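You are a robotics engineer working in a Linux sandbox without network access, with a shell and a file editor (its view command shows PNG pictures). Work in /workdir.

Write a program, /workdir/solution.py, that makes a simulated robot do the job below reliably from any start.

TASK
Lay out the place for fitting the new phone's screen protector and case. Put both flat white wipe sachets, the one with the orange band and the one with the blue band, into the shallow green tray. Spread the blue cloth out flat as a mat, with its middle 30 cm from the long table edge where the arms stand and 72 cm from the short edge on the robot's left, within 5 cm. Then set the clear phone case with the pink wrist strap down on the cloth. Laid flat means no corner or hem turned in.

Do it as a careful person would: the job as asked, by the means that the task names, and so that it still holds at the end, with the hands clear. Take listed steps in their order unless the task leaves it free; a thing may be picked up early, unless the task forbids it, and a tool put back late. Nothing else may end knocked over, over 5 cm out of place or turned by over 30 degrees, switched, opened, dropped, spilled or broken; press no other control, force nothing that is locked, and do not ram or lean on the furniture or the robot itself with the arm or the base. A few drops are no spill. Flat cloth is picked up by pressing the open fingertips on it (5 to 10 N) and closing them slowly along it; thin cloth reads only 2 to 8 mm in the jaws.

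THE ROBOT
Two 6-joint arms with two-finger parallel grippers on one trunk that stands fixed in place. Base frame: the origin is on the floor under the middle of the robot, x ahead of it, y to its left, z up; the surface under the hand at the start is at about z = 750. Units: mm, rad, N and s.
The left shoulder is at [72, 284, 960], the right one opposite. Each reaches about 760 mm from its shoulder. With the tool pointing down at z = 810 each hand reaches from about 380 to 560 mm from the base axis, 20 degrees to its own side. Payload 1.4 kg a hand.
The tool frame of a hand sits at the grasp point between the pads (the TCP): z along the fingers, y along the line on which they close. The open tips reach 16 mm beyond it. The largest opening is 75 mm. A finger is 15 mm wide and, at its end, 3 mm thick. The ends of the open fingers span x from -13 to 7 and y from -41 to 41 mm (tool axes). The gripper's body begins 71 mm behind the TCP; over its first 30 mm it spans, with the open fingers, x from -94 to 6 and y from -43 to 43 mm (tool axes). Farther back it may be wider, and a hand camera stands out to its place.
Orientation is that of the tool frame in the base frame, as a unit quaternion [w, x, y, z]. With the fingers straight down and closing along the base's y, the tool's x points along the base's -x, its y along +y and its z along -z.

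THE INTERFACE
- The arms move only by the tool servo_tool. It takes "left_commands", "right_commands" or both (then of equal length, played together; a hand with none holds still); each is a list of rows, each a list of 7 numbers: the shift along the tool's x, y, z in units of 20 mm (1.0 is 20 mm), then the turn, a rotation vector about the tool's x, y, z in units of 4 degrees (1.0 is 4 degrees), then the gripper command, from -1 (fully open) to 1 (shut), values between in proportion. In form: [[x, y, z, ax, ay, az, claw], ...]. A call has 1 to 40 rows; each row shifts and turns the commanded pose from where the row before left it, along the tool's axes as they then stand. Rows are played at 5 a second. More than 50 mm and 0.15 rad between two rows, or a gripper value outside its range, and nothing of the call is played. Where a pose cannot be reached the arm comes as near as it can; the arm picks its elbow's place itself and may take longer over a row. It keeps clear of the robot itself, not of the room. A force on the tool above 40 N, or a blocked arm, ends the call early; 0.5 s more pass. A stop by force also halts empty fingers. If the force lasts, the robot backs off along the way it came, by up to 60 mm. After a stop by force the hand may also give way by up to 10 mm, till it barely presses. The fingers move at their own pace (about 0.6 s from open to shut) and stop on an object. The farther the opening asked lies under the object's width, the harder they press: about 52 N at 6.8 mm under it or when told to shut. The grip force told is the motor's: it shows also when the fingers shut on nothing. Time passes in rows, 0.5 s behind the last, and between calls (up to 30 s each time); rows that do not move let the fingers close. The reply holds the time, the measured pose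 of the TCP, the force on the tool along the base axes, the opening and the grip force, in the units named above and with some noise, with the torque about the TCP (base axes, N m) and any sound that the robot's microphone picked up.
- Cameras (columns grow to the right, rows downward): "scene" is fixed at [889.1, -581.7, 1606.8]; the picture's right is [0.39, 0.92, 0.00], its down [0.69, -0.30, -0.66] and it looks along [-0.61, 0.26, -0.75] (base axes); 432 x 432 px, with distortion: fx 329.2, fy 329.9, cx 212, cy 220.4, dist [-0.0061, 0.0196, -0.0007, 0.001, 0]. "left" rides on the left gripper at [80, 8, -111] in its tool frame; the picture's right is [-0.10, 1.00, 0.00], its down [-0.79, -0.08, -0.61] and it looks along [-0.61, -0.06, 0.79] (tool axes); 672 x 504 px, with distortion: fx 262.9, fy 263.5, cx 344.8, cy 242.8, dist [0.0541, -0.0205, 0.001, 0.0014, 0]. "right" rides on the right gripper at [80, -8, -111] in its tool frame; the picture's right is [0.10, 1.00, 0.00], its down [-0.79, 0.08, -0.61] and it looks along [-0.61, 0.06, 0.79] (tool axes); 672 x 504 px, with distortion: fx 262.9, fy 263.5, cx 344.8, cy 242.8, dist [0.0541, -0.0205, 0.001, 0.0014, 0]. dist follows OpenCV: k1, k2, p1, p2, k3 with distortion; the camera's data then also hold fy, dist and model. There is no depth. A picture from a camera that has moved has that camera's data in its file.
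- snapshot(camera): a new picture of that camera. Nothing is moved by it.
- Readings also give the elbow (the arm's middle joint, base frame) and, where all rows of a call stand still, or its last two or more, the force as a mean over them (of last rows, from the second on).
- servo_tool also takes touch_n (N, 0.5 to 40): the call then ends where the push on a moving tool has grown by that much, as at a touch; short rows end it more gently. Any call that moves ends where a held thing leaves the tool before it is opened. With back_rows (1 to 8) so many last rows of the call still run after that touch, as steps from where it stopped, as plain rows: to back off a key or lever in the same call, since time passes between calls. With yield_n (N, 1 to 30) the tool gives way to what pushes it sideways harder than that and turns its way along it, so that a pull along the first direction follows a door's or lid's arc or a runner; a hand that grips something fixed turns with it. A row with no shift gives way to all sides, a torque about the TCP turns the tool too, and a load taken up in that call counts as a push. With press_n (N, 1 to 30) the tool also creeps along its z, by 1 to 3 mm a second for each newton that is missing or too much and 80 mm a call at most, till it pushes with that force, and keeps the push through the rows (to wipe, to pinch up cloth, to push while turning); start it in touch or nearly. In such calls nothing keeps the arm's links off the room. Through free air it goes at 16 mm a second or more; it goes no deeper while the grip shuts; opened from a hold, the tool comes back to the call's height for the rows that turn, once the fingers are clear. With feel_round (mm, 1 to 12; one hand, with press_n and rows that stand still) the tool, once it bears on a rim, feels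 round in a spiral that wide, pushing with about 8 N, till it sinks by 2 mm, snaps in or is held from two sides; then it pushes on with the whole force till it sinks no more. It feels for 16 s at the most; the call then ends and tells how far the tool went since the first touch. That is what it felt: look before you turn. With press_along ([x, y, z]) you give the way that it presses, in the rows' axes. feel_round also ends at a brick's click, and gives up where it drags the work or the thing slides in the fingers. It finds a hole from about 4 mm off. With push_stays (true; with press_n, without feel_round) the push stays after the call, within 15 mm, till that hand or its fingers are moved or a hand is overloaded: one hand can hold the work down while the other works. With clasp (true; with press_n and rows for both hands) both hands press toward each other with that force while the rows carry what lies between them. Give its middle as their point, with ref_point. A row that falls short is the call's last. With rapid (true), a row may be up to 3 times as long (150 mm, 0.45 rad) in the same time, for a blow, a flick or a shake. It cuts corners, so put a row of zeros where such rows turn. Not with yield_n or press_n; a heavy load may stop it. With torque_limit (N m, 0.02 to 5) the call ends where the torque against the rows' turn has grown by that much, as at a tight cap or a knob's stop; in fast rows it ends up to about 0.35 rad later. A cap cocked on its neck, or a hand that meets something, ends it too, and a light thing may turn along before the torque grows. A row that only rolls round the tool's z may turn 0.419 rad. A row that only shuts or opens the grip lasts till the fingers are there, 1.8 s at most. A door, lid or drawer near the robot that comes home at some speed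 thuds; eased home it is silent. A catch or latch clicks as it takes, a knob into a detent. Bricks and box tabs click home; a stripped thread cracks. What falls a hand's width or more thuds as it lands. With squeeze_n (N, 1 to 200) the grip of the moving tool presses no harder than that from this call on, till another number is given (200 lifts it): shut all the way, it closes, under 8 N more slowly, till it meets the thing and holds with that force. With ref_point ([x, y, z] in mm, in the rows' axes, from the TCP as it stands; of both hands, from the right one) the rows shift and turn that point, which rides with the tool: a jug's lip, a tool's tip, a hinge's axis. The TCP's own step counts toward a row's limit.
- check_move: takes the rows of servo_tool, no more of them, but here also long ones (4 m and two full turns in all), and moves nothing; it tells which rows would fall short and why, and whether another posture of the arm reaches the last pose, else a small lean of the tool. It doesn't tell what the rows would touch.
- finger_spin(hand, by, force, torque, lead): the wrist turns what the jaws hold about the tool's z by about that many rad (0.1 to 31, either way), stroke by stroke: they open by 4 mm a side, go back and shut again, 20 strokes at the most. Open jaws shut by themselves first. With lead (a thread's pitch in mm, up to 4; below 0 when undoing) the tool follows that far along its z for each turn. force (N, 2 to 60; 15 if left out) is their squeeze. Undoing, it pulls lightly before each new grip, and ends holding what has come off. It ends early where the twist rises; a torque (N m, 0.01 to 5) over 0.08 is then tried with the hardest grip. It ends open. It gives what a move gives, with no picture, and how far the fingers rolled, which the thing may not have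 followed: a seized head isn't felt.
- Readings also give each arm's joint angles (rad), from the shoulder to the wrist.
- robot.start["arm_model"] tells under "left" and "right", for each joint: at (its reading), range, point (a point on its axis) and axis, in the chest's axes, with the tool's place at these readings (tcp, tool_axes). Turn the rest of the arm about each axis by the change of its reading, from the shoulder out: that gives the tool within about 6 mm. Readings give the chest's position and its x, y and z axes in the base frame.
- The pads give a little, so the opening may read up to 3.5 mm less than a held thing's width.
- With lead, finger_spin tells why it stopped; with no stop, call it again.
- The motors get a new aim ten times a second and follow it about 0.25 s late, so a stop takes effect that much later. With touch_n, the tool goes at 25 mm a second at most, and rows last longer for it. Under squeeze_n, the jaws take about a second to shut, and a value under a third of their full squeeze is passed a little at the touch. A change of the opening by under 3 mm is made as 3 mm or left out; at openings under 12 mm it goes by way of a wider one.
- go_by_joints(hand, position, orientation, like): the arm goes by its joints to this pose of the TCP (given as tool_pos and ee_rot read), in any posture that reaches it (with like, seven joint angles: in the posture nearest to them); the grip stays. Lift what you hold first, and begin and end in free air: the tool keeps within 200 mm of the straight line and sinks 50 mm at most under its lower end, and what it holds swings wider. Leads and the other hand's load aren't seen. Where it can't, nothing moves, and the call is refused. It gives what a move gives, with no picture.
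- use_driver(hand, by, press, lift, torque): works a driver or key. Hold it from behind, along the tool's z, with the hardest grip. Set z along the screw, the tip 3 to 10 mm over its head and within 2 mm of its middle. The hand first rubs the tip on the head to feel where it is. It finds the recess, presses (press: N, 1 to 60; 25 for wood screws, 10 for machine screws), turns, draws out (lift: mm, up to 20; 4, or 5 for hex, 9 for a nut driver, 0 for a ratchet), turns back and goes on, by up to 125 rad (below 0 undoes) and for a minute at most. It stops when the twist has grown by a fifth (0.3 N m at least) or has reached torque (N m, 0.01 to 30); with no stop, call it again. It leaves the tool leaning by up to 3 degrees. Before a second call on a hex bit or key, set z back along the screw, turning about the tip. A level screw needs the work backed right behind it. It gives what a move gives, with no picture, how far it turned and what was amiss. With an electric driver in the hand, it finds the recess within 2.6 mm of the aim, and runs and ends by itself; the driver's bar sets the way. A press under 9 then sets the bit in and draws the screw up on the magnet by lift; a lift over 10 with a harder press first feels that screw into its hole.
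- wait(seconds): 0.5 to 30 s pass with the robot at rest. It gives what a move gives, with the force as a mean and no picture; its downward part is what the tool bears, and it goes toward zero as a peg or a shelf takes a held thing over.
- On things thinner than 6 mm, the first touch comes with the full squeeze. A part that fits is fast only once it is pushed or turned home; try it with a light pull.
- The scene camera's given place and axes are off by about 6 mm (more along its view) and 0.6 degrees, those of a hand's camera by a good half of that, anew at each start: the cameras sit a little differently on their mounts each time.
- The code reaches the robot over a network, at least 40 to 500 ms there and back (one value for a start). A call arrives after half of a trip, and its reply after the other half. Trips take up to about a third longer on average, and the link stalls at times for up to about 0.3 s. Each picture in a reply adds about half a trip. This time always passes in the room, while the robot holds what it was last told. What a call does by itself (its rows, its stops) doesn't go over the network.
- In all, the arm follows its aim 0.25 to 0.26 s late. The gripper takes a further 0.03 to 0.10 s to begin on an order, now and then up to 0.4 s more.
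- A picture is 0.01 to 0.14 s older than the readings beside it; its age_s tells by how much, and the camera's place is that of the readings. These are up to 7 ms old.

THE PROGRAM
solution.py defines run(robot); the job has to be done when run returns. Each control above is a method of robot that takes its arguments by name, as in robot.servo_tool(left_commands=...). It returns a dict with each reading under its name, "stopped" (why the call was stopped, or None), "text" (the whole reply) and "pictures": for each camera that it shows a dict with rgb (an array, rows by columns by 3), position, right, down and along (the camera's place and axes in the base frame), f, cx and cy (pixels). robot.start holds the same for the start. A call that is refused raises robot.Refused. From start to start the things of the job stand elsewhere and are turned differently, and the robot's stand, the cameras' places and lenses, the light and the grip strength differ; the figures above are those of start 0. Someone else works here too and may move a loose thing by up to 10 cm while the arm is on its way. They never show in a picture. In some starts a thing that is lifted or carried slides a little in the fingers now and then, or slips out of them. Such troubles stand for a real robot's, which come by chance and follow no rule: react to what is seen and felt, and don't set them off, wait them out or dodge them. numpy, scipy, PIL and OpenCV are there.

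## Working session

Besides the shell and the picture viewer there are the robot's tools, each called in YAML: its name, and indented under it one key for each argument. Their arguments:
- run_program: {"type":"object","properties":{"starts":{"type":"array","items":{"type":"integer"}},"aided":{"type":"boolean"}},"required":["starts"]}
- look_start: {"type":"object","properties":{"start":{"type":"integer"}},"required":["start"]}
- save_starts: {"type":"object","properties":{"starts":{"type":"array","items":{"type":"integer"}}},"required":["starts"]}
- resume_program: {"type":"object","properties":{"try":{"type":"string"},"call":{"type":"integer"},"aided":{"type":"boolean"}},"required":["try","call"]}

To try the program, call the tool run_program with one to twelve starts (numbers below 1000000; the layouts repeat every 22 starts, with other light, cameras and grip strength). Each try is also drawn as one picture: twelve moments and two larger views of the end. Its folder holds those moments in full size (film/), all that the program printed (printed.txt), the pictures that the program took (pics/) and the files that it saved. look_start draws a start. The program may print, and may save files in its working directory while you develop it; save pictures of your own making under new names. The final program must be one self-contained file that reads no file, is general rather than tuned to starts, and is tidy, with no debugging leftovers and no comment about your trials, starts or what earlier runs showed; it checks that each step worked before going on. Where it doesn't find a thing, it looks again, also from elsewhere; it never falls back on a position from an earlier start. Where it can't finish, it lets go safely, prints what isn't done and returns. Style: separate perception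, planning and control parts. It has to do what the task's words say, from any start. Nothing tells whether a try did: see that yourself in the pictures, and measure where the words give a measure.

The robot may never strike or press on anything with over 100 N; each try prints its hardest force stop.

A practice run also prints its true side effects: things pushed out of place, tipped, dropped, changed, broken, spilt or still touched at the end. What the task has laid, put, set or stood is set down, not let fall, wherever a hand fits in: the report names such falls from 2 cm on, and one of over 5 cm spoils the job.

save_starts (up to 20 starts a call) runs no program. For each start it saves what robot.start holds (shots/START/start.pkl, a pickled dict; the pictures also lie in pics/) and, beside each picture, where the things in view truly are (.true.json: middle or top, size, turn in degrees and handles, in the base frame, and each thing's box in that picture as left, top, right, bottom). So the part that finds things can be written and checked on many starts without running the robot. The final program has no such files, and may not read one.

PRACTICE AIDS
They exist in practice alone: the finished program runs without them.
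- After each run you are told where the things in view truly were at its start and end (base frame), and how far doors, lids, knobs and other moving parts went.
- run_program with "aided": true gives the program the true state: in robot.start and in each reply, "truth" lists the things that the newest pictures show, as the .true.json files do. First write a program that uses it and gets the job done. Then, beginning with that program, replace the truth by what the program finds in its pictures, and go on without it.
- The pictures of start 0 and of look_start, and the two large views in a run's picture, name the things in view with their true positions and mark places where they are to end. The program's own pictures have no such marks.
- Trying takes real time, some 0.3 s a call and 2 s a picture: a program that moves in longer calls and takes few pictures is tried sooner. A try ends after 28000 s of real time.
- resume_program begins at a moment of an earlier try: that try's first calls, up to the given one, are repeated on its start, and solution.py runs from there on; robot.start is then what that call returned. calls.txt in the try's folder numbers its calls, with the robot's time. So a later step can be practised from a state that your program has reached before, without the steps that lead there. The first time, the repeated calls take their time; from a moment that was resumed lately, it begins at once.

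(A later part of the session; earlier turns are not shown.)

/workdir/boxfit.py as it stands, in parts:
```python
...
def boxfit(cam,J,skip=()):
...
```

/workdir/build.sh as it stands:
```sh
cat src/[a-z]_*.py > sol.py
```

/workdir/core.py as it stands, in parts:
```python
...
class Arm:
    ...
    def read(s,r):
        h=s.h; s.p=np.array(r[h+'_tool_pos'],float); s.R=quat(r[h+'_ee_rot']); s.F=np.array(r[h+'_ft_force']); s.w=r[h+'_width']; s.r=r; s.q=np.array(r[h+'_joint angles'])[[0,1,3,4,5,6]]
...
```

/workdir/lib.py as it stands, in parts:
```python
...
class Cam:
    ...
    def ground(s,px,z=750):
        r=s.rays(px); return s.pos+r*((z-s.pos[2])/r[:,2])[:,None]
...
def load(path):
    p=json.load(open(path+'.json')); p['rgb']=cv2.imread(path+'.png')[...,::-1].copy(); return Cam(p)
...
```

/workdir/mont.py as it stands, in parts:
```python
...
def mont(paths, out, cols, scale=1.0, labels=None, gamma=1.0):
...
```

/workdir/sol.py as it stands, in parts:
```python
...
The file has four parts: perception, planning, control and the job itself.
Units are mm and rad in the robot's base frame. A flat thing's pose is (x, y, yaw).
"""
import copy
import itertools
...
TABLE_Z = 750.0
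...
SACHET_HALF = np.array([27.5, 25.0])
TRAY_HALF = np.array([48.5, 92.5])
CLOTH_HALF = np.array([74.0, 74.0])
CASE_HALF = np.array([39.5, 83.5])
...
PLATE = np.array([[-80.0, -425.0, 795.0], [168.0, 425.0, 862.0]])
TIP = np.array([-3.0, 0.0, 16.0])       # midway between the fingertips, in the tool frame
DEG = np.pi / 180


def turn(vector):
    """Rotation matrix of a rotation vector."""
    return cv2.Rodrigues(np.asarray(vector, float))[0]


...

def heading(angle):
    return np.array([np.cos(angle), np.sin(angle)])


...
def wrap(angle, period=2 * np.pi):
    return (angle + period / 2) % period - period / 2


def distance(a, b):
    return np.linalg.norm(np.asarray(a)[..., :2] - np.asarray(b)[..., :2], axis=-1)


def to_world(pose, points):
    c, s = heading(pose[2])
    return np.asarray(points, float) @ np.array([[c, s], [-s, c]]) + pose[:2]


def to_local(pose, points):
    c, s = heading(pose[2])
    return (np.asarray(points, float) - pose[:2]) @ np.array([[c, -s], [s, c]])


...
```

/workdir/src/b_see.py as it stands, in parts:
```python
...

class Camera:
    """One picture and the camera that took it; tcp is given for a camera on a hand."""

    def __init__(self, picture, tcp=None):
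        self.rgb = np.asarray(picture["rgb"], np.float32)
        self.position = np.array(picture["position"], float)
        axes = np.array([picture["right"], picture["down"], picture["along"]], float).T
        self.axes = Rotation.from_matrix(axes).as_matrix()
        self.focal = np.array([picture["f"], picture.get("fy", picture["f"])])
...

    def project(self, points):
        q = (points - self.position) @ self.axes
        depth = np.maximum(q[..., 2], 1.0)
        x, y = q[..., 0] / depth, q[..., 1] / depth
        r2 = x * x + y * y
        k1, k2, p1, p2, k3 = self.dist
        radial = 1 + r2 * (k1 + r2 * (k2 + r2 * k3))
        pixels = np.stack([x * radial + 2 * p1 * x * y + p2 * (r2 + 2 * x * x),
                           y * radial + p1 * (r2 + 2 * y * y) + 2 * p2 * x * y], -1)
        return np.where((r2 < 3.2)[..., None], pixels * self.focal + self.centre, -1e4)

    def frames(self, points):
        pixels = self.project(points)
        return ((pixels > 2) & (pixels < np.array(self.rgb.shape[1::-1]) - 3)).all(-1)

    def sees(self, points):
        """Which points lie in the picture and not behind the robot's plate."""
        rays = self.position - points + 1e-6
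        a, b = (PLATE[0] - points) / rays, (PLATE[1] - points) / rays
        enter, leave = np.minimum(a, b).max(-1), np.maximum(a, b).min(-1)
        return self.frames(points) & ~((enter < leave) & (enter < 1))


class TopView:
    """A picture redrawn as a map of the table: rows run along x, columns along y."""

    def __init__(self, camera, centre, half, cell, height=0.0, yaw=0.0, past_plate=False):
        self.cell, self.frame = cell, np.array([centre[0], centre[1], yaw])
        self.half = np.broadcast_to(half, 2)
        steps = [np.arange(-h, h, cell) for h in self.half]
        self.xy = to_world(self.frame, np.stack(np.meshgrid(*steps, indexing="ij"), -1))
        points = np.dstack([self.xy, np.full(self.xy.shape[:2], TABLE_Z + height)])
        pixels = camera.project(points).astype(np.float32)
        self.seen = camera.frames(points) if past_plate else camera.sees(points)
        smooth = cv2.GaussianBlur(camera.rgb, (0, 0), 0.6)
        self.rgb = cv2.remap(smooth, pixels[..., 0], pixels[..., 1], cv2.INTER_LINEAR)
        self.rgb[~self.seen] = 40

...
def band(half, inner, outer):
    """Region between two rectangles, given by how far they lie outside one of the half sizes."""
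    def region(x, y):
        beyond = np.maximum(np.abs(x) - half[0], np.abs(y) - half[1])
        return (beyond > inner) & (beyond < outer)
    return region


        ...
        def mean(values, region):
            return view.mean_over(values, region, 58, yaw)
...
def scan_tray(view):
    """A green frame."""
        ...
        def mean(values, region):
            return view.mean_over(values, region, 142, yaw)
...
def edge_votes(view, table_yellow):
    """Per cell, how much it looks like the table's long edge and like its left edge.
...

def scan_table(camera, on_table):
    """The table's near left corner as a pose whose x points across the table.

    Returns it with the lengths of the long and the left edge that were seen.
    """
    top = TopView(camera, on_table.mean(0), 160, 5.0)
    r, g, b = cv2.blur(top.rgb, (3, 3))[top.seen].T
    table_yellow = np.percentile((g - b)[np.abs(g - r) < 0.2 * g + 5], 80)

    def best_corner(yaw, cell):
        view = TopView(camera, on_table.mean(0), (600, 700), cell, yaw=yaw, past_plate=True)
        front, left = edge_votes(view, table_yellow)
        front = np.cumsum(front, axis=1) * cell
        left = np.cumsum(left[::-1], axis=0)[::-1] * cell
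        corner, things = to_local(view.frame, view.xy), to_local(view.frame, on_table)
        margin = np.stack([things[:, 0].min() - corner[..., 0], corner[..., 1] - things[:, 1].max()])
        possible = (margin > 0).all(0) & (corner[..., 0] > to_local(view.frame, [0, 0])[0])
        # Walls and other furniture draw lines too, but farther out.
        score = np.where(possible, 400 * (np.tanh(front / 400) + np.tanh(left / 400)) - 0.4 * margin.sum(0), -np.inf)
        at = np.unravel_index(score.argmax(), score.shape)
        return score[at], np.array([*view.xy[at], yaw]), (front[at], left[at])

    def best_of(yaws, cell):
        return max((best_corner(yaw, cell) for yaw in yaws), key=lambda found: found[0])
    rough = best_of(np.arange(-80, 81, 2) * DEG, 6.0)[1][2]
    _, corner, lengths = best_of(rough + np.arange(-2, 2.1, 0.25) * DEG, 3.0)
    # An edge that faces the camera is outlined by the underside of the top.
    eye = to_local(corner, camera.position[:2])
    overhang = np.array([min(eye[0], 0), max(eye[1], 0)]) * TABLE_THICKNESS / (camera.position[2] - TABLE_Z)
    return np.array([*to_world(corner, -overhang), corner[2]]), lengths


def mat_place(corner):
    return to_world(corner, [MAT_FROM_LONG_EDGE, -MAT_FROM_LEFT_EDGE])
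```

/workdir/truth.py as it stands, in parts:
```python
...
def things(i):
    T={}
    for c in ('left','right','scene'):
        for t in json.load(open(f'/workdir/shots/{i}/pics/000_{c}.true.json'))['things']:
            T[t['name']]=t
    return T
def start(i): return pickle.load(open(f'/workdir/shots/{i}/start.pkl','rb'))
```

View /workdir/m.png

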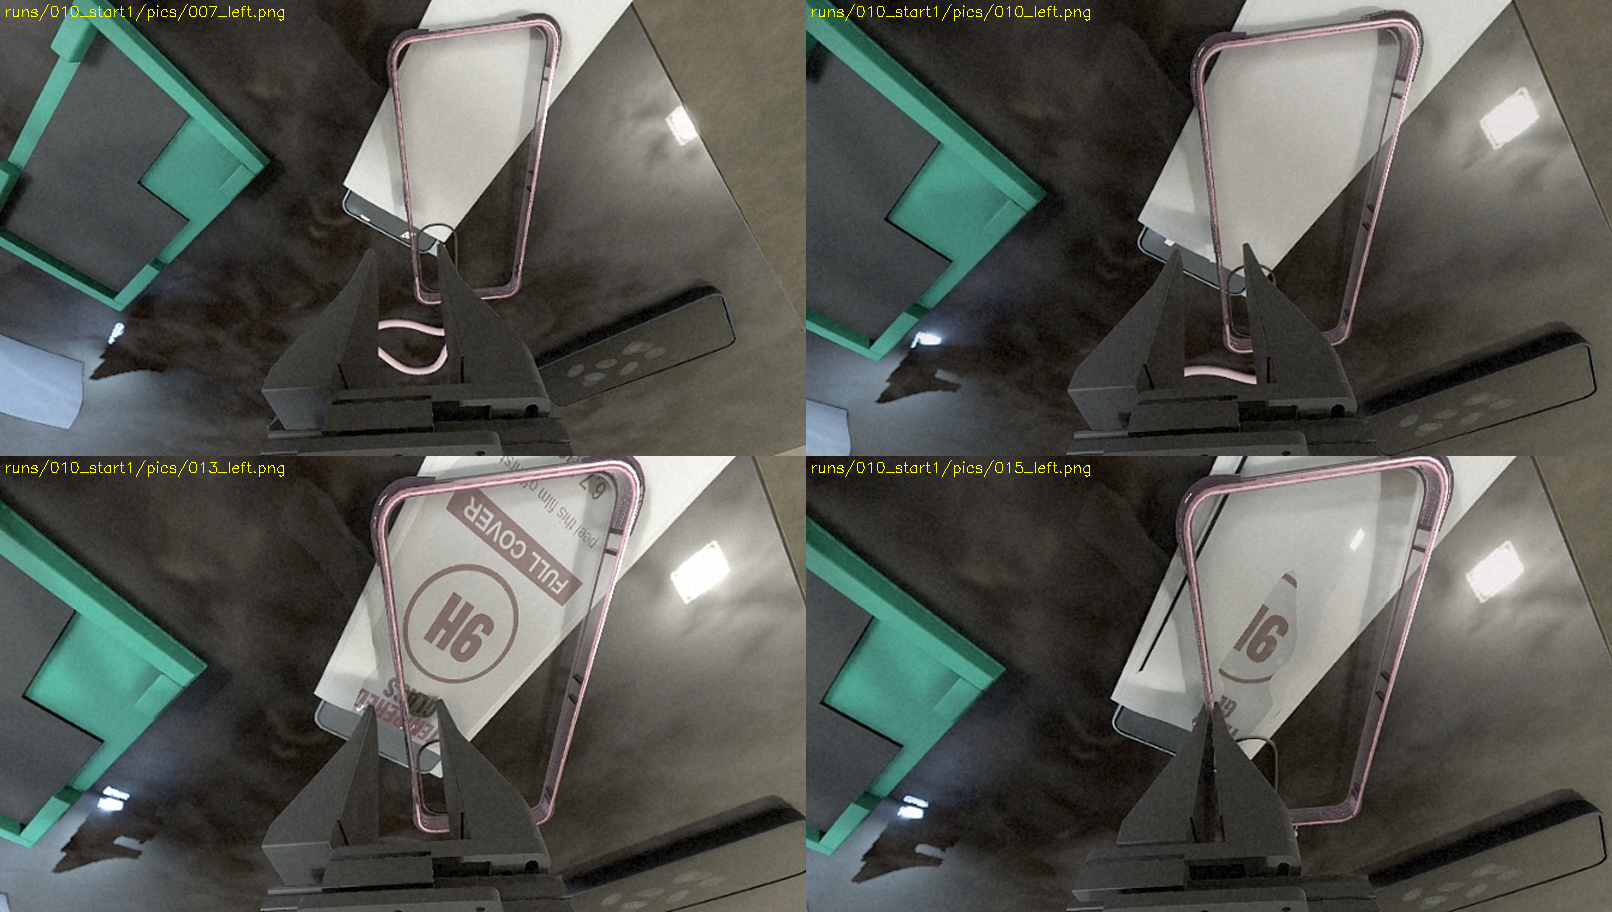

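```bash
cd /workdir && sed -n '14,80p' runs/009_start3/solution.py; cut -c1-190 runs/009_start3/out.txt | head -30; echo; sed -n '3,40p' runs/003_start1/solution.py | cut -c1-200
```

```text
    if np.linalg.norm(d)>3: A.by(d*.8,tag='fix'); A.cp=np.array(p,float)
def run(robot):
    sys.stdout=open('out.txt','w',buffering=1)
    T=truth(robot.start); L=Arm(robot,'left'); R=Arm(robot,'right'); L.quiet=R.quiet=True
    R.move([330,-330,950],DOWN)

    name='wet wipe sachet'
    t=T[name]; pose=np.array([*t['centre'][:2],np.radians(t['yaw'])]); e=np.zeros(3); home=pose[:2].copy()
    k=2*int(np.round((t['yaw']+25)/180)); wid=50
    tilt=0;roll=0
    def tool(pose,e): return rv([e[0],e[1],0]).T@yawR(np.degrees(pose[2])-90*k)@rv([np.radians(roll),np.radians(tilt),0])
    def tcp(pose,e,z): return np.array([*pose[:2],z-e[2]])-tool(pose,e)@[-4,0,16]
    L.move([*pose[:2],860],tool(pose,e),width=75)
    settle(L,tcp(pose,e,790),tool(pose,e))
    f=look(robot,L,SACHET,value,pose,e,True); pose,e=f['pose'],f['e']
    def intool(f):
        Q=rv([*f['e'][:2],0])@L.R; c=Q.T@(np.array([*f['pose'][:2],751.3])-L.p-[0,0,f['e'][2]])
        return 'c %s roll %.1f pitch %.1f inl %.2f'%(c,np.degrees(Q[2,1]),np.degrees(Q[2,0]),f['inl'])
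    for sq,press,tilt,roll in [(15,6,0,0),(15,6,0,1.5),(15,6,0,-1.5),(15,6,0,3),(15,6,0,-3),(25,10,0,0),(25,10,0,2),(25,10,0,-2),(10,3,0,0),(10,3,0,1.5),(10,3,0,-1.5),(15,6,15,0),(15,6,-15,0),(15,6,-25,0),(15,6,25,0),(15,6,0,0)]:
        settle(L,tcp(pose,e,775),tool(pose,e),width=75)
        f=look(robot,L,SACHET,value,pose,e,True); pose,e=f['pose'],f['e']
        L.move(tcp(pose,e,746),tool(pose,e),step=8,tag='down')
        L.move(n=4,press_n=press,tag='press'); R0=L.R.copy(); T0=(L.R.T@L.r['left_wrist_torque'])[0]
        rows=[[0,0,0,0,0,0,1-w/37.5] for w in list(np.linspace(71,43,8))+[0,0,0]]
        L.read(robot.servo_tool(left_commands=rows,squeeze_n=sq)); L.g=1
        w0=L.w; g=L.r['left_grasp_force']; p0=L.p.copy(); dr=np.degrees(logr(R0.T@L.R))
        r=L.by([0,0,40],step=5,tag='lift'); s=robot.snapshot(camera='left'); t=truth(s)[name]
        h=fit(Cam(s['pictures']['left']),L.p,SACHET,value,np.r_[pose[:2]+(L.p-p0)[:2],pose[2]],e-[0,0,L.p[2]-p0[2]],(.2,.2,10)) if t['centre'][2]>755 else None
        print(sq,press,tilt,roll,'Tx %.2f'%T0,'turn',dr,'w',w0,g,'->',L.w,'rise',(L.p-p0)[2].round(),'sachet',t['centre'][2],t['tilt'],(r['stopped'] or '')[:16],'|',intool(h) if h else '')
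        if t['centre'][2]>755:
            L.move(np.r_[L.cp[:2]+home-pose[:2],L.cp[2]]); L.by([0,0,-(t['centre'][2]-751)-2],step=7); pose[:2]=home
        L.move(width=75,n=3)
15 6 0 0 Tx -0.34 turn [-0.5  0.2  0.2] w 49.2 13.6 -> 49.2 rise 21.0 sachet 772.0 1  | c [-2.4 -2.  14.4] roll 1.6 pitch 0.1 inl 0.95
15 6 0 1.5 Tx -0.25 turn [-1.5  0.4  0.3] w 49.3 12.8 -> 21.2 rise 14.0 sachet 751.0 0 stopped in row 6 | 
15 6 0 -1.5 Tx 0.21 turn [ 1.3 -0.4  0. ] w 49.2 13.6 -> 49.2 rise 22.0 sachet 773.0 2  | c [-0.8 -1.8 15.6] roll 1.0 pitch 0.9 inl 0.94
15 6 0 3 Tx -0.20 turn [-1.4  1.  -0.5] w 34.0 9.4 -> 8.0 rise 23.0 sachet 751.0 0  | 
15 6 0 -3 Tx 0.23 turn [ 2.5 -0.  -0.3] w 28.3 9.3 -> 4.3 rise 18.0 sachet 751.0 0  | 
25 10 0 0 Tx -0.32 turn [-0.1  0.1  0.2] w 49.0 24.3 -> 49.0 rise 19.0 sachet 769.0 1  | c [-2.1 -1.5 15.6] roll 0.7 pitch 1.2 inl 0.94
25 10 0 2 Tx -0.23 turn [-1.6  0.2  0.1] w 49.0 23.2 -> 49.0 rise 20.0 sachet 771.0 1  | c [-0.1 -1.8 14.4] roll -0.8 pitch 0.6 inl 0.91
25 10 0 -2 Tx 0.26 turn [ 1.7 -0.   0. ] w 49.0 24.2 -> 49.0 rise 17.0 sachet 768.0 2  | c [-2.5 -1.8 14.2] roll 2.0 pitch 1.2 inl 0.81
10 3 0 0 Tx 0.14 turn [ 0.3  0.1 -0.4] w 49.3 11.5 -> 49.3 rise 25.0 sachet 775.0 1  | c [ 2.3 -2.  15.4] roll 0.9 pitch 0.6 inl 0.92
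10 3 0 1.5 Tx -0.10 turn [-1.1  0.1  0.1] w 49.3 12.6 -> 19.9 rise 11.0 sachet 751.0 0 stopped in row 5 | 
10 3 0 -1.5 Tx 0.09 turn [ 1.  -0.3 -0.1] w 49.4 8.3 -> 35.8 rise 5.0 sachet 751.0 0 stopped in row 5 | 
15 6 15 0 Tx 0.13 turn [0.9 0.  0.1] w 49.2 14.2 -> 49.2 rise 23.0 sachet 773.0 3  | c [-2.5 -1.9 15.1] roll 0.3 pitch 17.5 inl 0.81
15 6 -15 0 Tx 0.23 turn [ 0.7 -0.5 -0.1] w 49.2 13.7 -> 49.2 rise 23.0 sachet 772.0 2  | c [ 1.4 -2.1 16.9] roll 0.3 pitch -13.1 inl 1.00
15 6 -25 0 Tx 0.31 turn [ 0.8 -0.5 -0.4] w 49.2 13.6 -> 49.2 rise 23.0 sachet 774.0 2  | c [-1.6 -1.8 19.2] roll 0.9 pitch -22.7 inl 0.98
15 6 25 0 Tx -0.31 turn [ 0.2  0.  -0.3] w 49.3 11.8 -> 49.3 rise 18.0 sachet 768.0 0  | c [-1.6 -1.9 15.1] roll 1.7 pitch 27.0 inl 0.86
15 6 0 0 Tx 0.13 turn [ 0.7 -0.   0. ] w 49.3 12.5 -> 49.3 rise 22.0 sachet 772.0 2  | c [-1.2 -1.9 15.2] roll 0.6 pitch 2.1 inl 0.92

import numpy as np
from kin import *
np.set_printoptions(precision=1,suppress=True,linewidth=170)
def run(robot):
    print(os.getcwd())
    S=robot.start
    T={t['name']:t for t in S['truth']['things']} if isinstance(S['truth'],dict) else {t['name']:t for t in S['truth']}
    cmd={h:[np.array(S[h+'_tool_pos'],float),quat(S[h+'_ee_rot'])] for h in('left','right')}
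    log=[]
    def move(h,p,R,g=-1,**kw):
        p0,R0=cmd[h]; p=np.array(p,float); w=logr(R0.T@R)
        n=max(1,int(np.ceil(max(np.linalg.norm(p-p0)/30,np.linalg.norm(w)/0.12))))
        rows=[];Rc=R0
        for i in range(n):
            rows.append(list(Rc.T@(p-p0)/n/20)+list(np.degrees(w/n)/4)+[g]); Rc=Rc@rv(w/n)
        r=robot.servo_tool(**{h+'_commands':rows},**kw)
        cmd[h]=[p,R]
        print(h,'to',p,'err',np.array(r[h+'_tool_pos'])-p,np.degrees(logr(quat(r[h+'_ee_rot'])@R.T)),'F',r[h+'_ft_force'],r['stopped'],r['time'],list(r['pictures']))
        return r
    r=move('left',[300,200,900],DOWN); print(r['text']); print(r.keys())
    for i in range(3): move('left',[300,200,900],DOWN)
    def snap(h,tag):
        r=robot.snapshot(camera=h); log.append((tag,r)); return r
    r=snap('left','a'); print(r['text']); print(r.keys())
    for n in('wet wipe sachet','dry wipe sachet','fitting tray'):
        c=np.array(T[n]['centre']); move('left',[c[0]+30,c[1],830],DOWN); snap('left',n)
    c=np.array(T['clear phone case']['centre']); 
    move('left',[c[0]-20,c[1],830],rv([0,-0.3,0])@DOWN); snap('left','case')
    move('left',[c[0]+30,c[1]-40,800],rv([0,-0.3,0])@DOWN); snap('left','case')
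    move('left',[300,300,900],DOWN)
    move('right',[400,-50,860],DOWN); snap('right','cloth')
    snap('scene','scene')
    pickle.dump(log,open('log.pkl','wb'))
```

```bash
cd /workdir && python3 - <<'E'
s=open('src/a_head.py').read()
s=s.replace('''TIP = np.array([-3.0, 0.0, 16.0])       # midway between the fingertips, in the tool frame
''','''TIP = np.array([-3.0, 0.0, 16.0])       # midway between the fingertips, in the tool frame
DOWN = np.diag([-1.0, 1.0, -1.0])       # the tool frame with the fingers straight down
OPEN = 75.0
''')
s=s.replace('''A flat thing's pose is (x, y, yaw).
''','''A flat thing's pose is (x, y, yaw).
A tool pose is (x, y, z) of the fingertips, the yaw, the fingers' lean forwards and their lean to the left.
''')
s=s.replace('''def heading(angle):''','''def tool_rotation(tool):
    return Rotation.from_euler("ZYX", [tool[3], -tool[4], tool[5]]).as_matrix() @ DOWN


def at_height(tool, height):
    return np.array([tool[0], tool[1], TABLE_Z + height, *tool[3:]])


def heading(angle):''')
open('src/a_head.py','w').write(s)
s=open('src/b_see.py').read()
a=s.index('class Camera'); b=s.index('    def project')
s=s[:a]+'''def crosses_box(eye, points, box):
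    """Whether the sight lines from points to the eye pass through a box."""
    rays = eye - points + 1e-6
    a, b = (box[0] - points) / rays, (box[1] - points) / rays
    enter, leave = np.minimum(a, b).max(-1), np.maximum(a, b).min(-1)
    return (enter < leave) & (enter < 1) & (leave > 0)


class Camera:
    """One picture and the camera that took it; hand is (TCP, rotation, opening) if it rides on one."""

    def __init__(self, picture, hand=None):
        self.rgb = np.asarray(picture["rgb"], np.float32)
        self.position = np.array(picture["position"], float)
        axes = np.array([picture["right"], picture["down"], picture["along"]], float).T
        self.axes = Rotation.from_matrix(axes).as_matrix()
        self.focal = np.array([picture["f"], picture.get("fy", picture["f"])])
        self.centre = np.array([picture["cx"], picture["cy"]])
        self.dist = np.array(picture.get("dist", np.zeros(5)), float)
        self.pivot, self.gripper = self.position, []
        if hand is not None:
            self.pivot, rotation, opening = hand
            self.eye = (self.position - self.pivot) @ rotation
            self.tool_axes = rotation.T @ self.axes
            self.gripper = [np.array(box) for box in (
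                [[-94, -60, -200], [25, 60, -62]],
                *([[-12, s * (opening / 2 - 2), -71], [5, s * (opening / 2 + 6), 17]] for s in (-1, 1)),
                *([[-12, s * opening / 2, -71], [12, s * (opening / 2 + 20), -12]] for s in (-1, 1)))]

    def moved(self, rotation, pivot, shift):
        camera = copy.copy(self)
        camera.axes = rotation @ self.axes
        camera.position = pivot + rotation @ (self.position - pivot) + shift
        return camera

    def corrected(self, error):
        """The camera of a hand whose reading is off by (tilt about x, tilt about y, height)."""
        return self.moved(turn([error[0], error[1], 0]), self.pivot, [0, 0, error[2]])

    def matched(self, seen, known):
        """The camera shifted over the table so that a thing it saw comes to its known pose."""
        rotation = turn([0, 0, wrap(known[2] - seen[2], np.pi)])
        return self.moved(rotation, np.array([*seen[:2], 0]), [*(known - seen)[:2], 0])

'''+s[b:]
a=s.index('    def frames'); b=s.index('class TopView')
s=s[:a]+'''    def sees(self, points, past_plate=False):
        """Which points lie in the picture, hidden neither by the gripper nor by the robot's plate."""
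        pixels = self.project(points)
        seen = ((pixels > 2) & (pixels < np.array(self.rgb.shape[1::-1]) - 3)).all(-1)
        if self.gripper:
            in_tool = (points - self.position) @ self.axes @ self.tool_axes.T + self.eye
            for box in self.gripper:
                seen &= ~crosses_box(self.eye, in_tool, box)
        return seen if past_plate else seen & ~crosses_box(self.position, points, PLATE)


'''+s[b:]
s=s.replace("camera.frames(points) if past_plate else camera.sees(points)","camera.sees(points, past_plate)")
s=s.replace('''def scan_table(camera, on_table):''','''def scan_table(cameras, on_table):''')
s=s.replace('''    top = TopView(camera, on_table.mean(0), 160, 5.0)
    r, g, b = cv2.blur(top.rgb, (3, 3))[top.seen].T
    table_yellow = np.percentile((g - b)[np.abs(g - r) < 0.2 * g + 5], 80)

    def best_corner(yaw, cell):
        view = TopView(camera, on_table.mean(0), (600, 700), cell, yaw=yaw, past_plate=True)
        front, left = edge_votes(view, table_yellow)
''','''    def table_yellow(camera):
        top = TopView(camera, on_table.mean(0), 160, 5.0)
        r, g, b = cv2.blur(top.rgb, (3, 3))[top.seen].T
        return np.percentile(np.append((g - b)[np.abs(g - r) < 0.2 * g + 5], 4), 80)
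    yellows = [table_yellow(camera) for camera in cameras]

    def best_corner(yaw, cell):
        views = [TopView(camera, on_table.mean(0), (600, 700), cell, yaw=yaw, past_plate=True) for camera in cameras]
        front, left = np.sum([edge_votes(*pair) for pair in zip(views, yellows)], axis=0)
        view = views[0]
''')
a=s.index("    _, corner, lengths = best_of"); b=s.index("def mat_place")
s=s[:a]+'''    return best_of(rough + np.arange(-2, 2.1, 0.25) * DEG, 3.0)[1:]


'''+s[b:]
open('src/b_see.py','w').write(s)
E
sed -i '/TABLE_THICKNESS/d' src/a_head.py
cat > src/c_fit.py <<'E'
def outline(half, low, high, count=16, margin=0.1):
    """Points round a rectangle: x, y, outward normal, and the height of the silhouette
    where that side faces the camera and where it does not."""
    corners = half * np.array([[1, -1], [1, 1], [-1, 1], [-1, -1]])
    rows = []
    for a, b in zip(corners, np.roll(corners, -1, 0)):
        along = (b - a) / distance(a, b)
        rows += [[*(a + (b - a) * t), along[1], -along[0], low, high] for t in np.linspace(margin, 1 - margin, count)]
    return np.array(rows)


def tray_outline():
    """The tray's long walls are cut down between the corners."""
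    points = outline(TRAY_HALF, 0, 11.4, 24, 0.03)
    from_middle = np.abs(points[:, 1])
    points[from_middle < 28, 5] = 3.0
    return points[(from_middle < 28) | (from_middle > 70)]


def root_light(rgb):
    return np.sqrt(rgb.max(-1))


def root_green(rgb):
    return np.sqrt(rgb[..., 1]) - np.sqrt(rgb[..., 0])


def root_blue(rgb):
    return np.sqrt(rgb[..., 2]) - np.sqrt(rgb[..., 0])


def root_pink(rgb):
    return np.sqrt(rgb[..., 0]) - np.sqrt(rgb[..., 1])


# scan, cell and height tell how a thing is searched for and least the score that it must reach;
# outline, contrast and slack (mm) how it is then measured, and trust how well it shows the hand's tilt.
Kind = namedtuple("Kind", "name half scan cell height least outline contrast slack trust band",
                  defaults=[None])
WET, DRY = (Kind(f"sachet with the {name} band", SACHET_HALF, functools.partial(scan_sachet, colour=colour),
                 3.0, 2.6, 0.1, outline(SACHET_HALF, 0.5, 2.6), root_light, 0.7, 0.2 * DEG, colour)
            for name, colour in (("blue", blueness), ("orange", orangeness)))
TRAY = Kind("tray", TRAY_HALF, scan_tray, 4.0, 8.0, 0.25, tray_outline(), root_green, 1.0, 0.3 * DEG)
CLOTH = Kind("cloth", CLOTH_HALF, scan_cloth, 5.0, 1.0, 0.2,
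             outline(CLOTH_HALF, 1, 1, 20, 0.04), root_blue, 4.0, 2.0 * DEG)
CASE = Kind("case", CASE_HALF, scan_case, 3.0, 11.0, 0.12,
            outline(CASE_HALF, 12, 12, 18, 0.15), root_pink, 1.5, 2.0 * DEG)

# A measured pose, the camera's error that goes with it and its covariance, and
# the shares of the outline that are in view and that were found.
Sighting = namedtuple("Sighting", "pose error covariance in_view found")


def place_outline(kind, pose, camera):
    """The outline's points and outward normals in the base frame."""
    points = to_world(pose, kind.outline[:, :2])
    normals = to_world(np.array([0, 0, pose[2]]), kind.outline[:, 2:4])
    facing = ((camera.position[:2] - points) * normals).sum(1) > 0
    heights = np.where(facing, kind.outline[:, 4], kind.outline[:, 5])
    return np.c_[points, TABLE_Z + heights], np.c_[normals, np.zeros(len(normals))]


def find_edges(image, camera, points, normals, reach, line):
    """The strongest edge (or thin line) within reach of each outline point, searched across the outline.

    Returns its pixels, the direction across, the pixels per mm there and whether it is clear.
    """
    pixels = camera.project(points)
    along = camera.project(points + np.cross([0, 0, 1], normals)) - pixels
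    across = along[:, ::-1] * [-1, 1] / (np.linalg.norm(along, axis=1, keepdims=True) + 1e-9)
    scale = ((camera.project(points + normals) - pixels) * across).sum(1)
    across, scale = across * np.sign(scale)[:, None], np.abs(scale)
    offsets = np.maximum(scale * reach, 1.5)[:, None] * np.linspace(-1, 1, 61)

    def sample(shift):
        at = pixels[:, None] + (offsets + shift)[..., None] * across[:, None]
        return map_coordinates(image, [at[..., 1], at[..., 0]], order=1, mode="nearest")
    flank = np.maximum(3 * scale, 2)[:, None]
    response = sample(0) - (sample(flank) + sample(-flank)) / 2 if line else sample(-0.75) - sample(0.75)
    peak, strength = response.argmax(1), response.max(1)
    beside_peak = np.abs(offsets - offsets[np.arange(len(peak)), peak][:, None]) < 2
    weights = np.clip(response - 0.7 * strength[:, None], 0, None) * beside_peak + 1e-9
    edges = pixels + across * ((offsets * weights).sum(1) / weights.sum(1))[:, None]
    return edges, across, scale, (strength > 0.2) & (peak > 0) & (peak < 60)


def fit_outline(camera, kind, pose, error=(0, 0, 0), spread=(1e-4, 1e-4, 0.01)):
    """Fit a thing's outline to the picture, together with the camera's error of tilt and height."""
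    image = cv2.GaussianBlur(kind.contrast(camera.rgb), (0, 0), 0.8)
    state = prior = np.r_[pose, error]
    weights = 0.5 / np.r_[50, 50, 1, spread]
    for reach in np.array([12, 7, 4, 2, 1]) + kind.slack:
        guess = camera.corrected(state[3:])
        points, normals = place_outline(kind, state[:3], guess)
        edges, across, scale, clear = find_edges(image, guess, points, normals, reach, kind is CASE)
        in_view = guess.sees(points)
        used = clear & in_view
        if used.sum() < 12:
            return None
        tolerance = np.maximum(kind.slack * scale[used], 0.8)

        def misfit(trial):
            moved = camera.corrected(trial[3:])
            off = ((moved.project(place_outline(kind, trial[:3], moved)[0]) - edges) * across).sum(1)
            return np.r_[off[used] / tolerance, weights * (trial - prior)]
        best = least_squares(misfit, state, loss="cauchy", f_scale=max(0.5, reach / 4 / max(kind.slack, 1)),
                             x_scale=[1, 1, 0.02, 0.01, 0.01, 1], max_nfev=15)
        state = best.x
    covariance = 0.25 * np.linalg.pinv(best.jac.T @ best.jac)[3:, 3:]
    found = (np.abs(best.fun[:used.sum()]) < 1).sum() / len(points)
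    return Sighting(state[:3], state[3:], covariance, in_view.mean(), found)


def has_band(camera, kind, pose):
    """Whether the sachet at this pose bears the band of its kind."""
    view = TopView(camera, to_world(pose, [0, 17.5]), (24, 6), 1.5, kind.height, pose[2])
    return view.seen.mean() > 0.3 and np.percentile(kind.band(view.rgb)[view.seen], 70) > 0.12


def measure(camera, kind, guess, error=(0, 0, 0), spread=(1e-4, 1e-4, 0.01), reach=130.0):
    """The best sighting of a thing within reach of where it is expected, or None."""
    def good(pose):
        seen = fit_outline(camera, kind, pose, error, spread)
        if seen is None or seen.found < max(0.25, 0.55 * seen.in_view):
            return None
        return seen if kind.band is None or has_band(camera.corrected(seen.error), kind, seen.pose) else None
    sightings = [good(guess)]
    if reach and (sightings[0] is None or sightings[0].found < 0.85 * sightings[0].in_view):
        view = TopView(camera.corrected(error), guess, reach + kind.half[1], kind.cell, kind.height)
        for _, pose in kind.scan(view):
            if kind.band is None:
                pose[2] = guess[2] + wrap(pose[2] - guess[2], np.pi / 2 if kind is CLOTH else np.pi)
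            sightings.append(good(pose))
    return max(filter(None, sightings), key=lambda seen: seen.found, default=None)


E
sed -i 's/^import copy/import copy\nimport functools/' src/a_head.py; sh build.sh
cat > ev3.py <<'E'
import sys,time
from sol import *; from truth import *; from mont import mont
np.set_printoptions(precision=1,suppress=True,linewidth=170)
def handcam(s,h,p=None):
    w,x,y,z=s[h+'_ee_rot']; return Camera(p or s['pictures'][h],(np.array(s[h+'_tool_pos']),Rotation.from_quat([x,y,z,w]).as_matrix(),s[h+'_width']))
def draw(cam,sightings):
    im=(255*(cam.rgb[...,::-1]/255)**.7).astype(np.uint8).copy()
    v,u=np.mgrid[0:504:6,0:672:6]; rays=np.stack([(u-cam.centre[0])/cam.focal[0],(v-cam.centre[1])/cam.focal[1],np.ones(u.shape)],-1)@cam.axes.T
    P=cam.position+rays*250
    for p in cam.project(P[~cam.sees(P,True)]): cv2.circle(im,tuple(int(a) for a in p),1,(0,0,255),-1)
    for k,f in sightings:
        if f is None: continue
        c=cam.corrected(f.error)
        for p in c.project(place_outline(k,f.pose,c)[0]): cv2.circle(im,tuple(int(a) for a in p),1,(0,255,255),-1)
    return im
NAMES={WET.name:'wet wipe sachet',DRY.name:'dry wipe sachet','tray':'fitting tray','cloth':'microfibre cloth','case':'clear phone case'}
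if __name__=='__main__':
  ims=[]
  for i in map(int,sys.argv[1].split(',')):
    s=start(i); T=things(i); cam=handcam(s,'left'); S=[]
    for k in (WET,DRY,TRAY,CLOTH,CASE):
        t=T[NAMES[k.name]]; g=np.array([*t['centre'][:2],t.get('yaw',T['clear middle patch']['yaw'])*DEG]); t0=time.time()
        f=measure(cam,k,g,np.zeros(3),(.05,.05,10)); S.append((k,f))
        if f: print(i,k.name[-11:],'d',(f.pose-g)*[1,1,57],'e',f.error*[57,57,1],'sd',np.sqrt(np.diag(f.covariance))*[57,57,1],'%.2f/%.2f %.1fs'%(f.found,f.in_view,time.time()-t0))
    ims.append(draw(cam,S))
  mont(ims,'m.png',2)
E
python3 ev3.py 9,14,53,18
```

```text
9 e blue band d [ -3.6  -2.1 355.9] e [ 1.  -3.2 -5.4] sd [0.9 0.9 2. ] 1.00/1.00 0.2s
9 orange band d [-6.5 -2.4 -2.6] e [ 0.4 -1.1 -5.6] sd [1.7 2.2 2. ] 0.97/1.00 0.0s
9 tray d [-1.7 -7.  -2.8] e [ 1.7 -2.7 -1.6] sd [0.3 0.6 3.1] 0.91/0.92 0.2s
9 cloth d [-25.4  72.    3.8] e [13.4 -0.1  0.5] sd [ 5.5  2.8 10. ] 0.25/0.25 0.2s
14 e blue band d [-3.8 -6.3  3.2] e [ -0.1   1.3 -11.6] sd [1.4 1.8 1.7] 1.00/1.00 0.0s
14 orange band d [-12.5  -1.8   3.1] e [  2.5   0.3 -16.7] sd [0.4 0.8 2.6] 1.00/1.00 0.0s
14 tray d [-4.7 -3.6  3.5] e [ 0.2 -0.5 -6.3] sd [0.5 0.4 1.5] 0.93/0.96 0.0s
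14 cloth d [-17.9  15.7   6.7] e [ 2.8  5.4 -2.8] sd [1.  1.3 7.2] 0.91/0.94 0.0s
53 e blue band d [-0.  -2.5 -2.6] e [ 0.5 -3.7 -5.7] sd [0.9 1.  1.7] 1.00/1.00 0.0s
53 orange band d [-2.3  0.7 -2.9] e [ 0.6 -1.8 -4.8] sd [2.  2.3 1.9] 1.00/1.00 0.0s
53 tray d [ 2.4 -3.6 -3.6] e [ 2.1 -3.3 -6.2] sd [0.3 0.4 2.1] 0.93/0.96 0.0s
53 cloth d [-23.8  66.    3.2] e [12.7 -0.3  0.5] sd [ 5.5  2.9 10. ] 0.28/0.28 0.0s
18 e blue band d [0.4 9.8 0. ] e [-0.1 -5.7 -5.3] sd [1.2 1.1 0.9] 1.00/1.00 0.3s
18 orange band d [-3.   9.9  0.3] e [ 0.7 -4.9 -5.1] sd [0.6 0.8 2.2] 1.00/1.00 0.2s
18 tray d [-6.4 10.5  0. ] e [ 0.4 -4.2 -2.9] sd [0.5 0.3 0.7] 0.97/1.00 0.0s
18 cloth d [-20.9  20.3   5.1] e [1.8 0.2 6.3] sd [0.7 1.1 5.3] 0.95/1.00 0.0s
```

View /workdir/m.png

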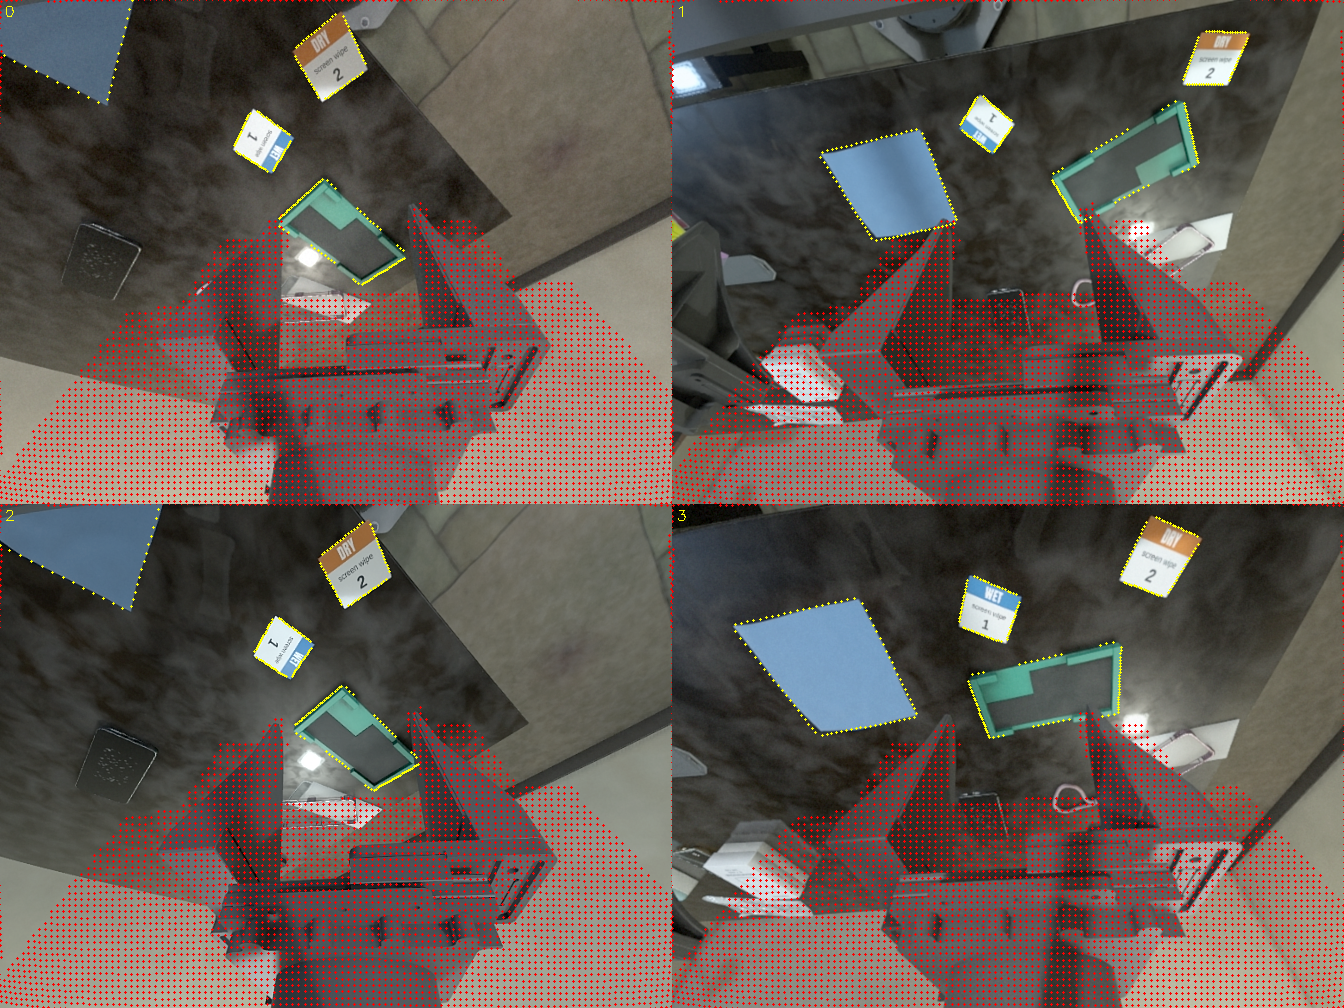

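```bash
cd /workdir && sed -i 's/\[\[-94, -60, -200\], \[25, 60, -62\]\]/[[-94, -50, -200], [14, 50, -68]]/' src/b_see.py && sh build.sh && cat > ev2.py <<'E'
import sys,time
from ev3 import *; from boxfit import boxfit; import lib, json
np.set_printoptions(precision=0,suppress=True)
E=[];Y=[]
for i in range(int(sys.argv[1]),102,2):
    s=start(i); T=things(i); cam=Camera(s['pictures']['scene']); t0=time.time()
    lc=lib.Cam(s['pictures']['scene']); tc,x,res,n=boxfit(lc,json.load(open(f'shots/{i}/pics/000_scene.true.json'))['things'])
    app=lambda P: lc.ground(tc.project(np.array([P],float)))[0,:2]
    on=np.array([app(T[n]['centre']) for n in('fitting tray','microfibre cloth','clear phone case')])
    g=scan_tray(TopView(cam,on[0],150,4,8))[0][1]; ts=fit_outline(cam,TRAY,g); cams=[cam]
    if ts is None: print(i,'no scene tray'); continue
    Y.append((wrap(ts.pose[2]/DEG-T['fitting tray']['yaw'],180),ts.found,distance(ts.pose,on[0])))
    h=handcam(s,'left'); th=measure(h,TRAY,ts.pose,np.zeros(3),(.05,.05,10))
    if th: cams.append(h.corrected(th.error).matched(th.pose,ts.pose))
    c,L=scan_table(cams,on); p=T['clear middle patch']; e=to_local(np.r_[app(p['top']),c[2]],mat_place(c)); E.append(np.linalg.norm(e))
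    if E[-1]>19: print(i,len(cams),'err',e,'yaw err %.1f'%(c[2]/DEG-p['yaw']-90),np.array(L),'cam',to_local(c,cam.position[:2]),'%.1f'%(time.time()-t0),Y[-1])
print(np.percentile(E,[50,80,90,100]),np.percentile(np.abs(Y),[0,10,50,90,100],axis=0).T*10)
E
export OMP_NUM_THREADS=1; (python3 ev2.py 0 > o1.txt &  python3 ev2.py 1 > o2.txt; wait); cat o1.txt o2.txt | sed 's/np.float64//g' | cut -c1-140
```

```text
18 2 err [  7. 178.] yaw err 0.2 [453. 397.] cam [666. 332.] 4.8 ((-0.1589419712444169), (0.9078947368421053), (3.1927930242076883))
34 2 err [19. -6.] yaw err 1.8 [275. 426.] cam [763. 236.] 5.2 ((0.34679635888122107), (0.5131578947368421), (5.987640905721507))
66 2 err [  9. -22.] yaw err 0.5 [567. 370.] cam [772. -49.] 4.7 ((0.583937564537024), (0.9473684210526315), (3.1107330869019605))
76 2 err [ 15. -13.] yaw err 0.8 [727. 458.] cam [1009. -476.] 4.7 ((1.8261264162614737), (0.618421052631579), (5.329302526554445))
[ 10.  15.  17. 178.] [[  0.   1.   4.  18.  36.]
 [  5.   5.   6.   9.  10.]
 [ 23.  33.  56.  94. 128.]]
9 2 err [ 327. -109.] yaw err 52.2 [227. 197.] cam [1017.   65.] 4.8 ((-0.3003601509717555), (0.7631578947368421), (1.991035154598573))
13 2 err [72.  1.] yaw err 1.0 [243. 210.] cam [469. 112.] 4.8 ((-0.4147611606244652), (0.5), (7.211090616187488))
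43 2 err [  4. -62.] yaw err -0.2 [273.  69.] cam [-114.  305.] 5.2 ((-1.423312735398639), (0.8421052631578947), (1.1438767329445187))
53 2 err [16. 17.] yaw err 1.8 [452. 187.] cam [164. 604.] 4.6 ((-0.3694437524990519), (0.5657894736842105), (3.4500355280110453))
89 2 err [ 18. -14.] yaw err 1.8 [579. 739.] cam [ 859. -248.] 4.6 ((-1.0863450090308788), (0.881578947368421), (3.112450928111894))
97 2 err [122. -43.] yaw err 12.8 [279. 237.] cam [1273.  -16.] 5.2 ((0.1215672866139812), (0.6052631578947368), (10.79426284388522))
[ 10.  15.  23. 344.] [[  0.   1.   7.  15.  29.]
 [  5.   5.   6.   9.   9.]
 [ 11.  26.  61.  88. 108.]]
```

```bash
cd /workdir && cat > v3.py <<'E'
import sys
from ev3 import *
ims=[];lab=[]
for i in map(int,sys.argv[1].split(',')):
    s=start(i); T=things(i); p=T['clear middle patch']; yaw=(p['yaw']+90)*DEG
    cam=Camera(s['pictures']['scene']); middle=np.mean([T[n]['centre'][:2] for n in('fitting tray','microfibre cloth','clear phone case')],0)
    g=scan_tray(TopView(cam,T['fitting tray']['centre'],150,4,8))[0][1]; ts=fit_outline(cam,TRAY,g)
    h=handcam(s,'left'); th=measure(h,TRAY,ts.pose,np.zeros(3),(.05,.05,10)); col=[]
    for c in (cam,h.corrected(th.error).matched(th.pose,ts.pose)):
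        top = TopView(c, middle, 160, 5.0); r, g, b = cv2.blur(top.rgb, (3, 3))[top.seen].T
        ty=np.percentile(np.append((g - b)[np.abs(g - r) < 0.2 * g + 5], 4), 80)
        v=TopView(c,middle+[0,0],(450,600),4,yaw=yaw,past_plate=True); a,b=edge_votes(v,ty)
        col+=[(255*(v.rgb/255)**.65)[::-1,::-1,::-1],np.clip(np.dstack([a,(a+b)/2,b])*128+128,0,255)[::-1,::-1]]
    ims.append(np.vstack(col).astype(np.uint8)); lab.append(i)
mont(ims,'m.png',5,labels=lab)
E
python3 v3.py 9,13,43,97,18
```

```text
(no output)
```

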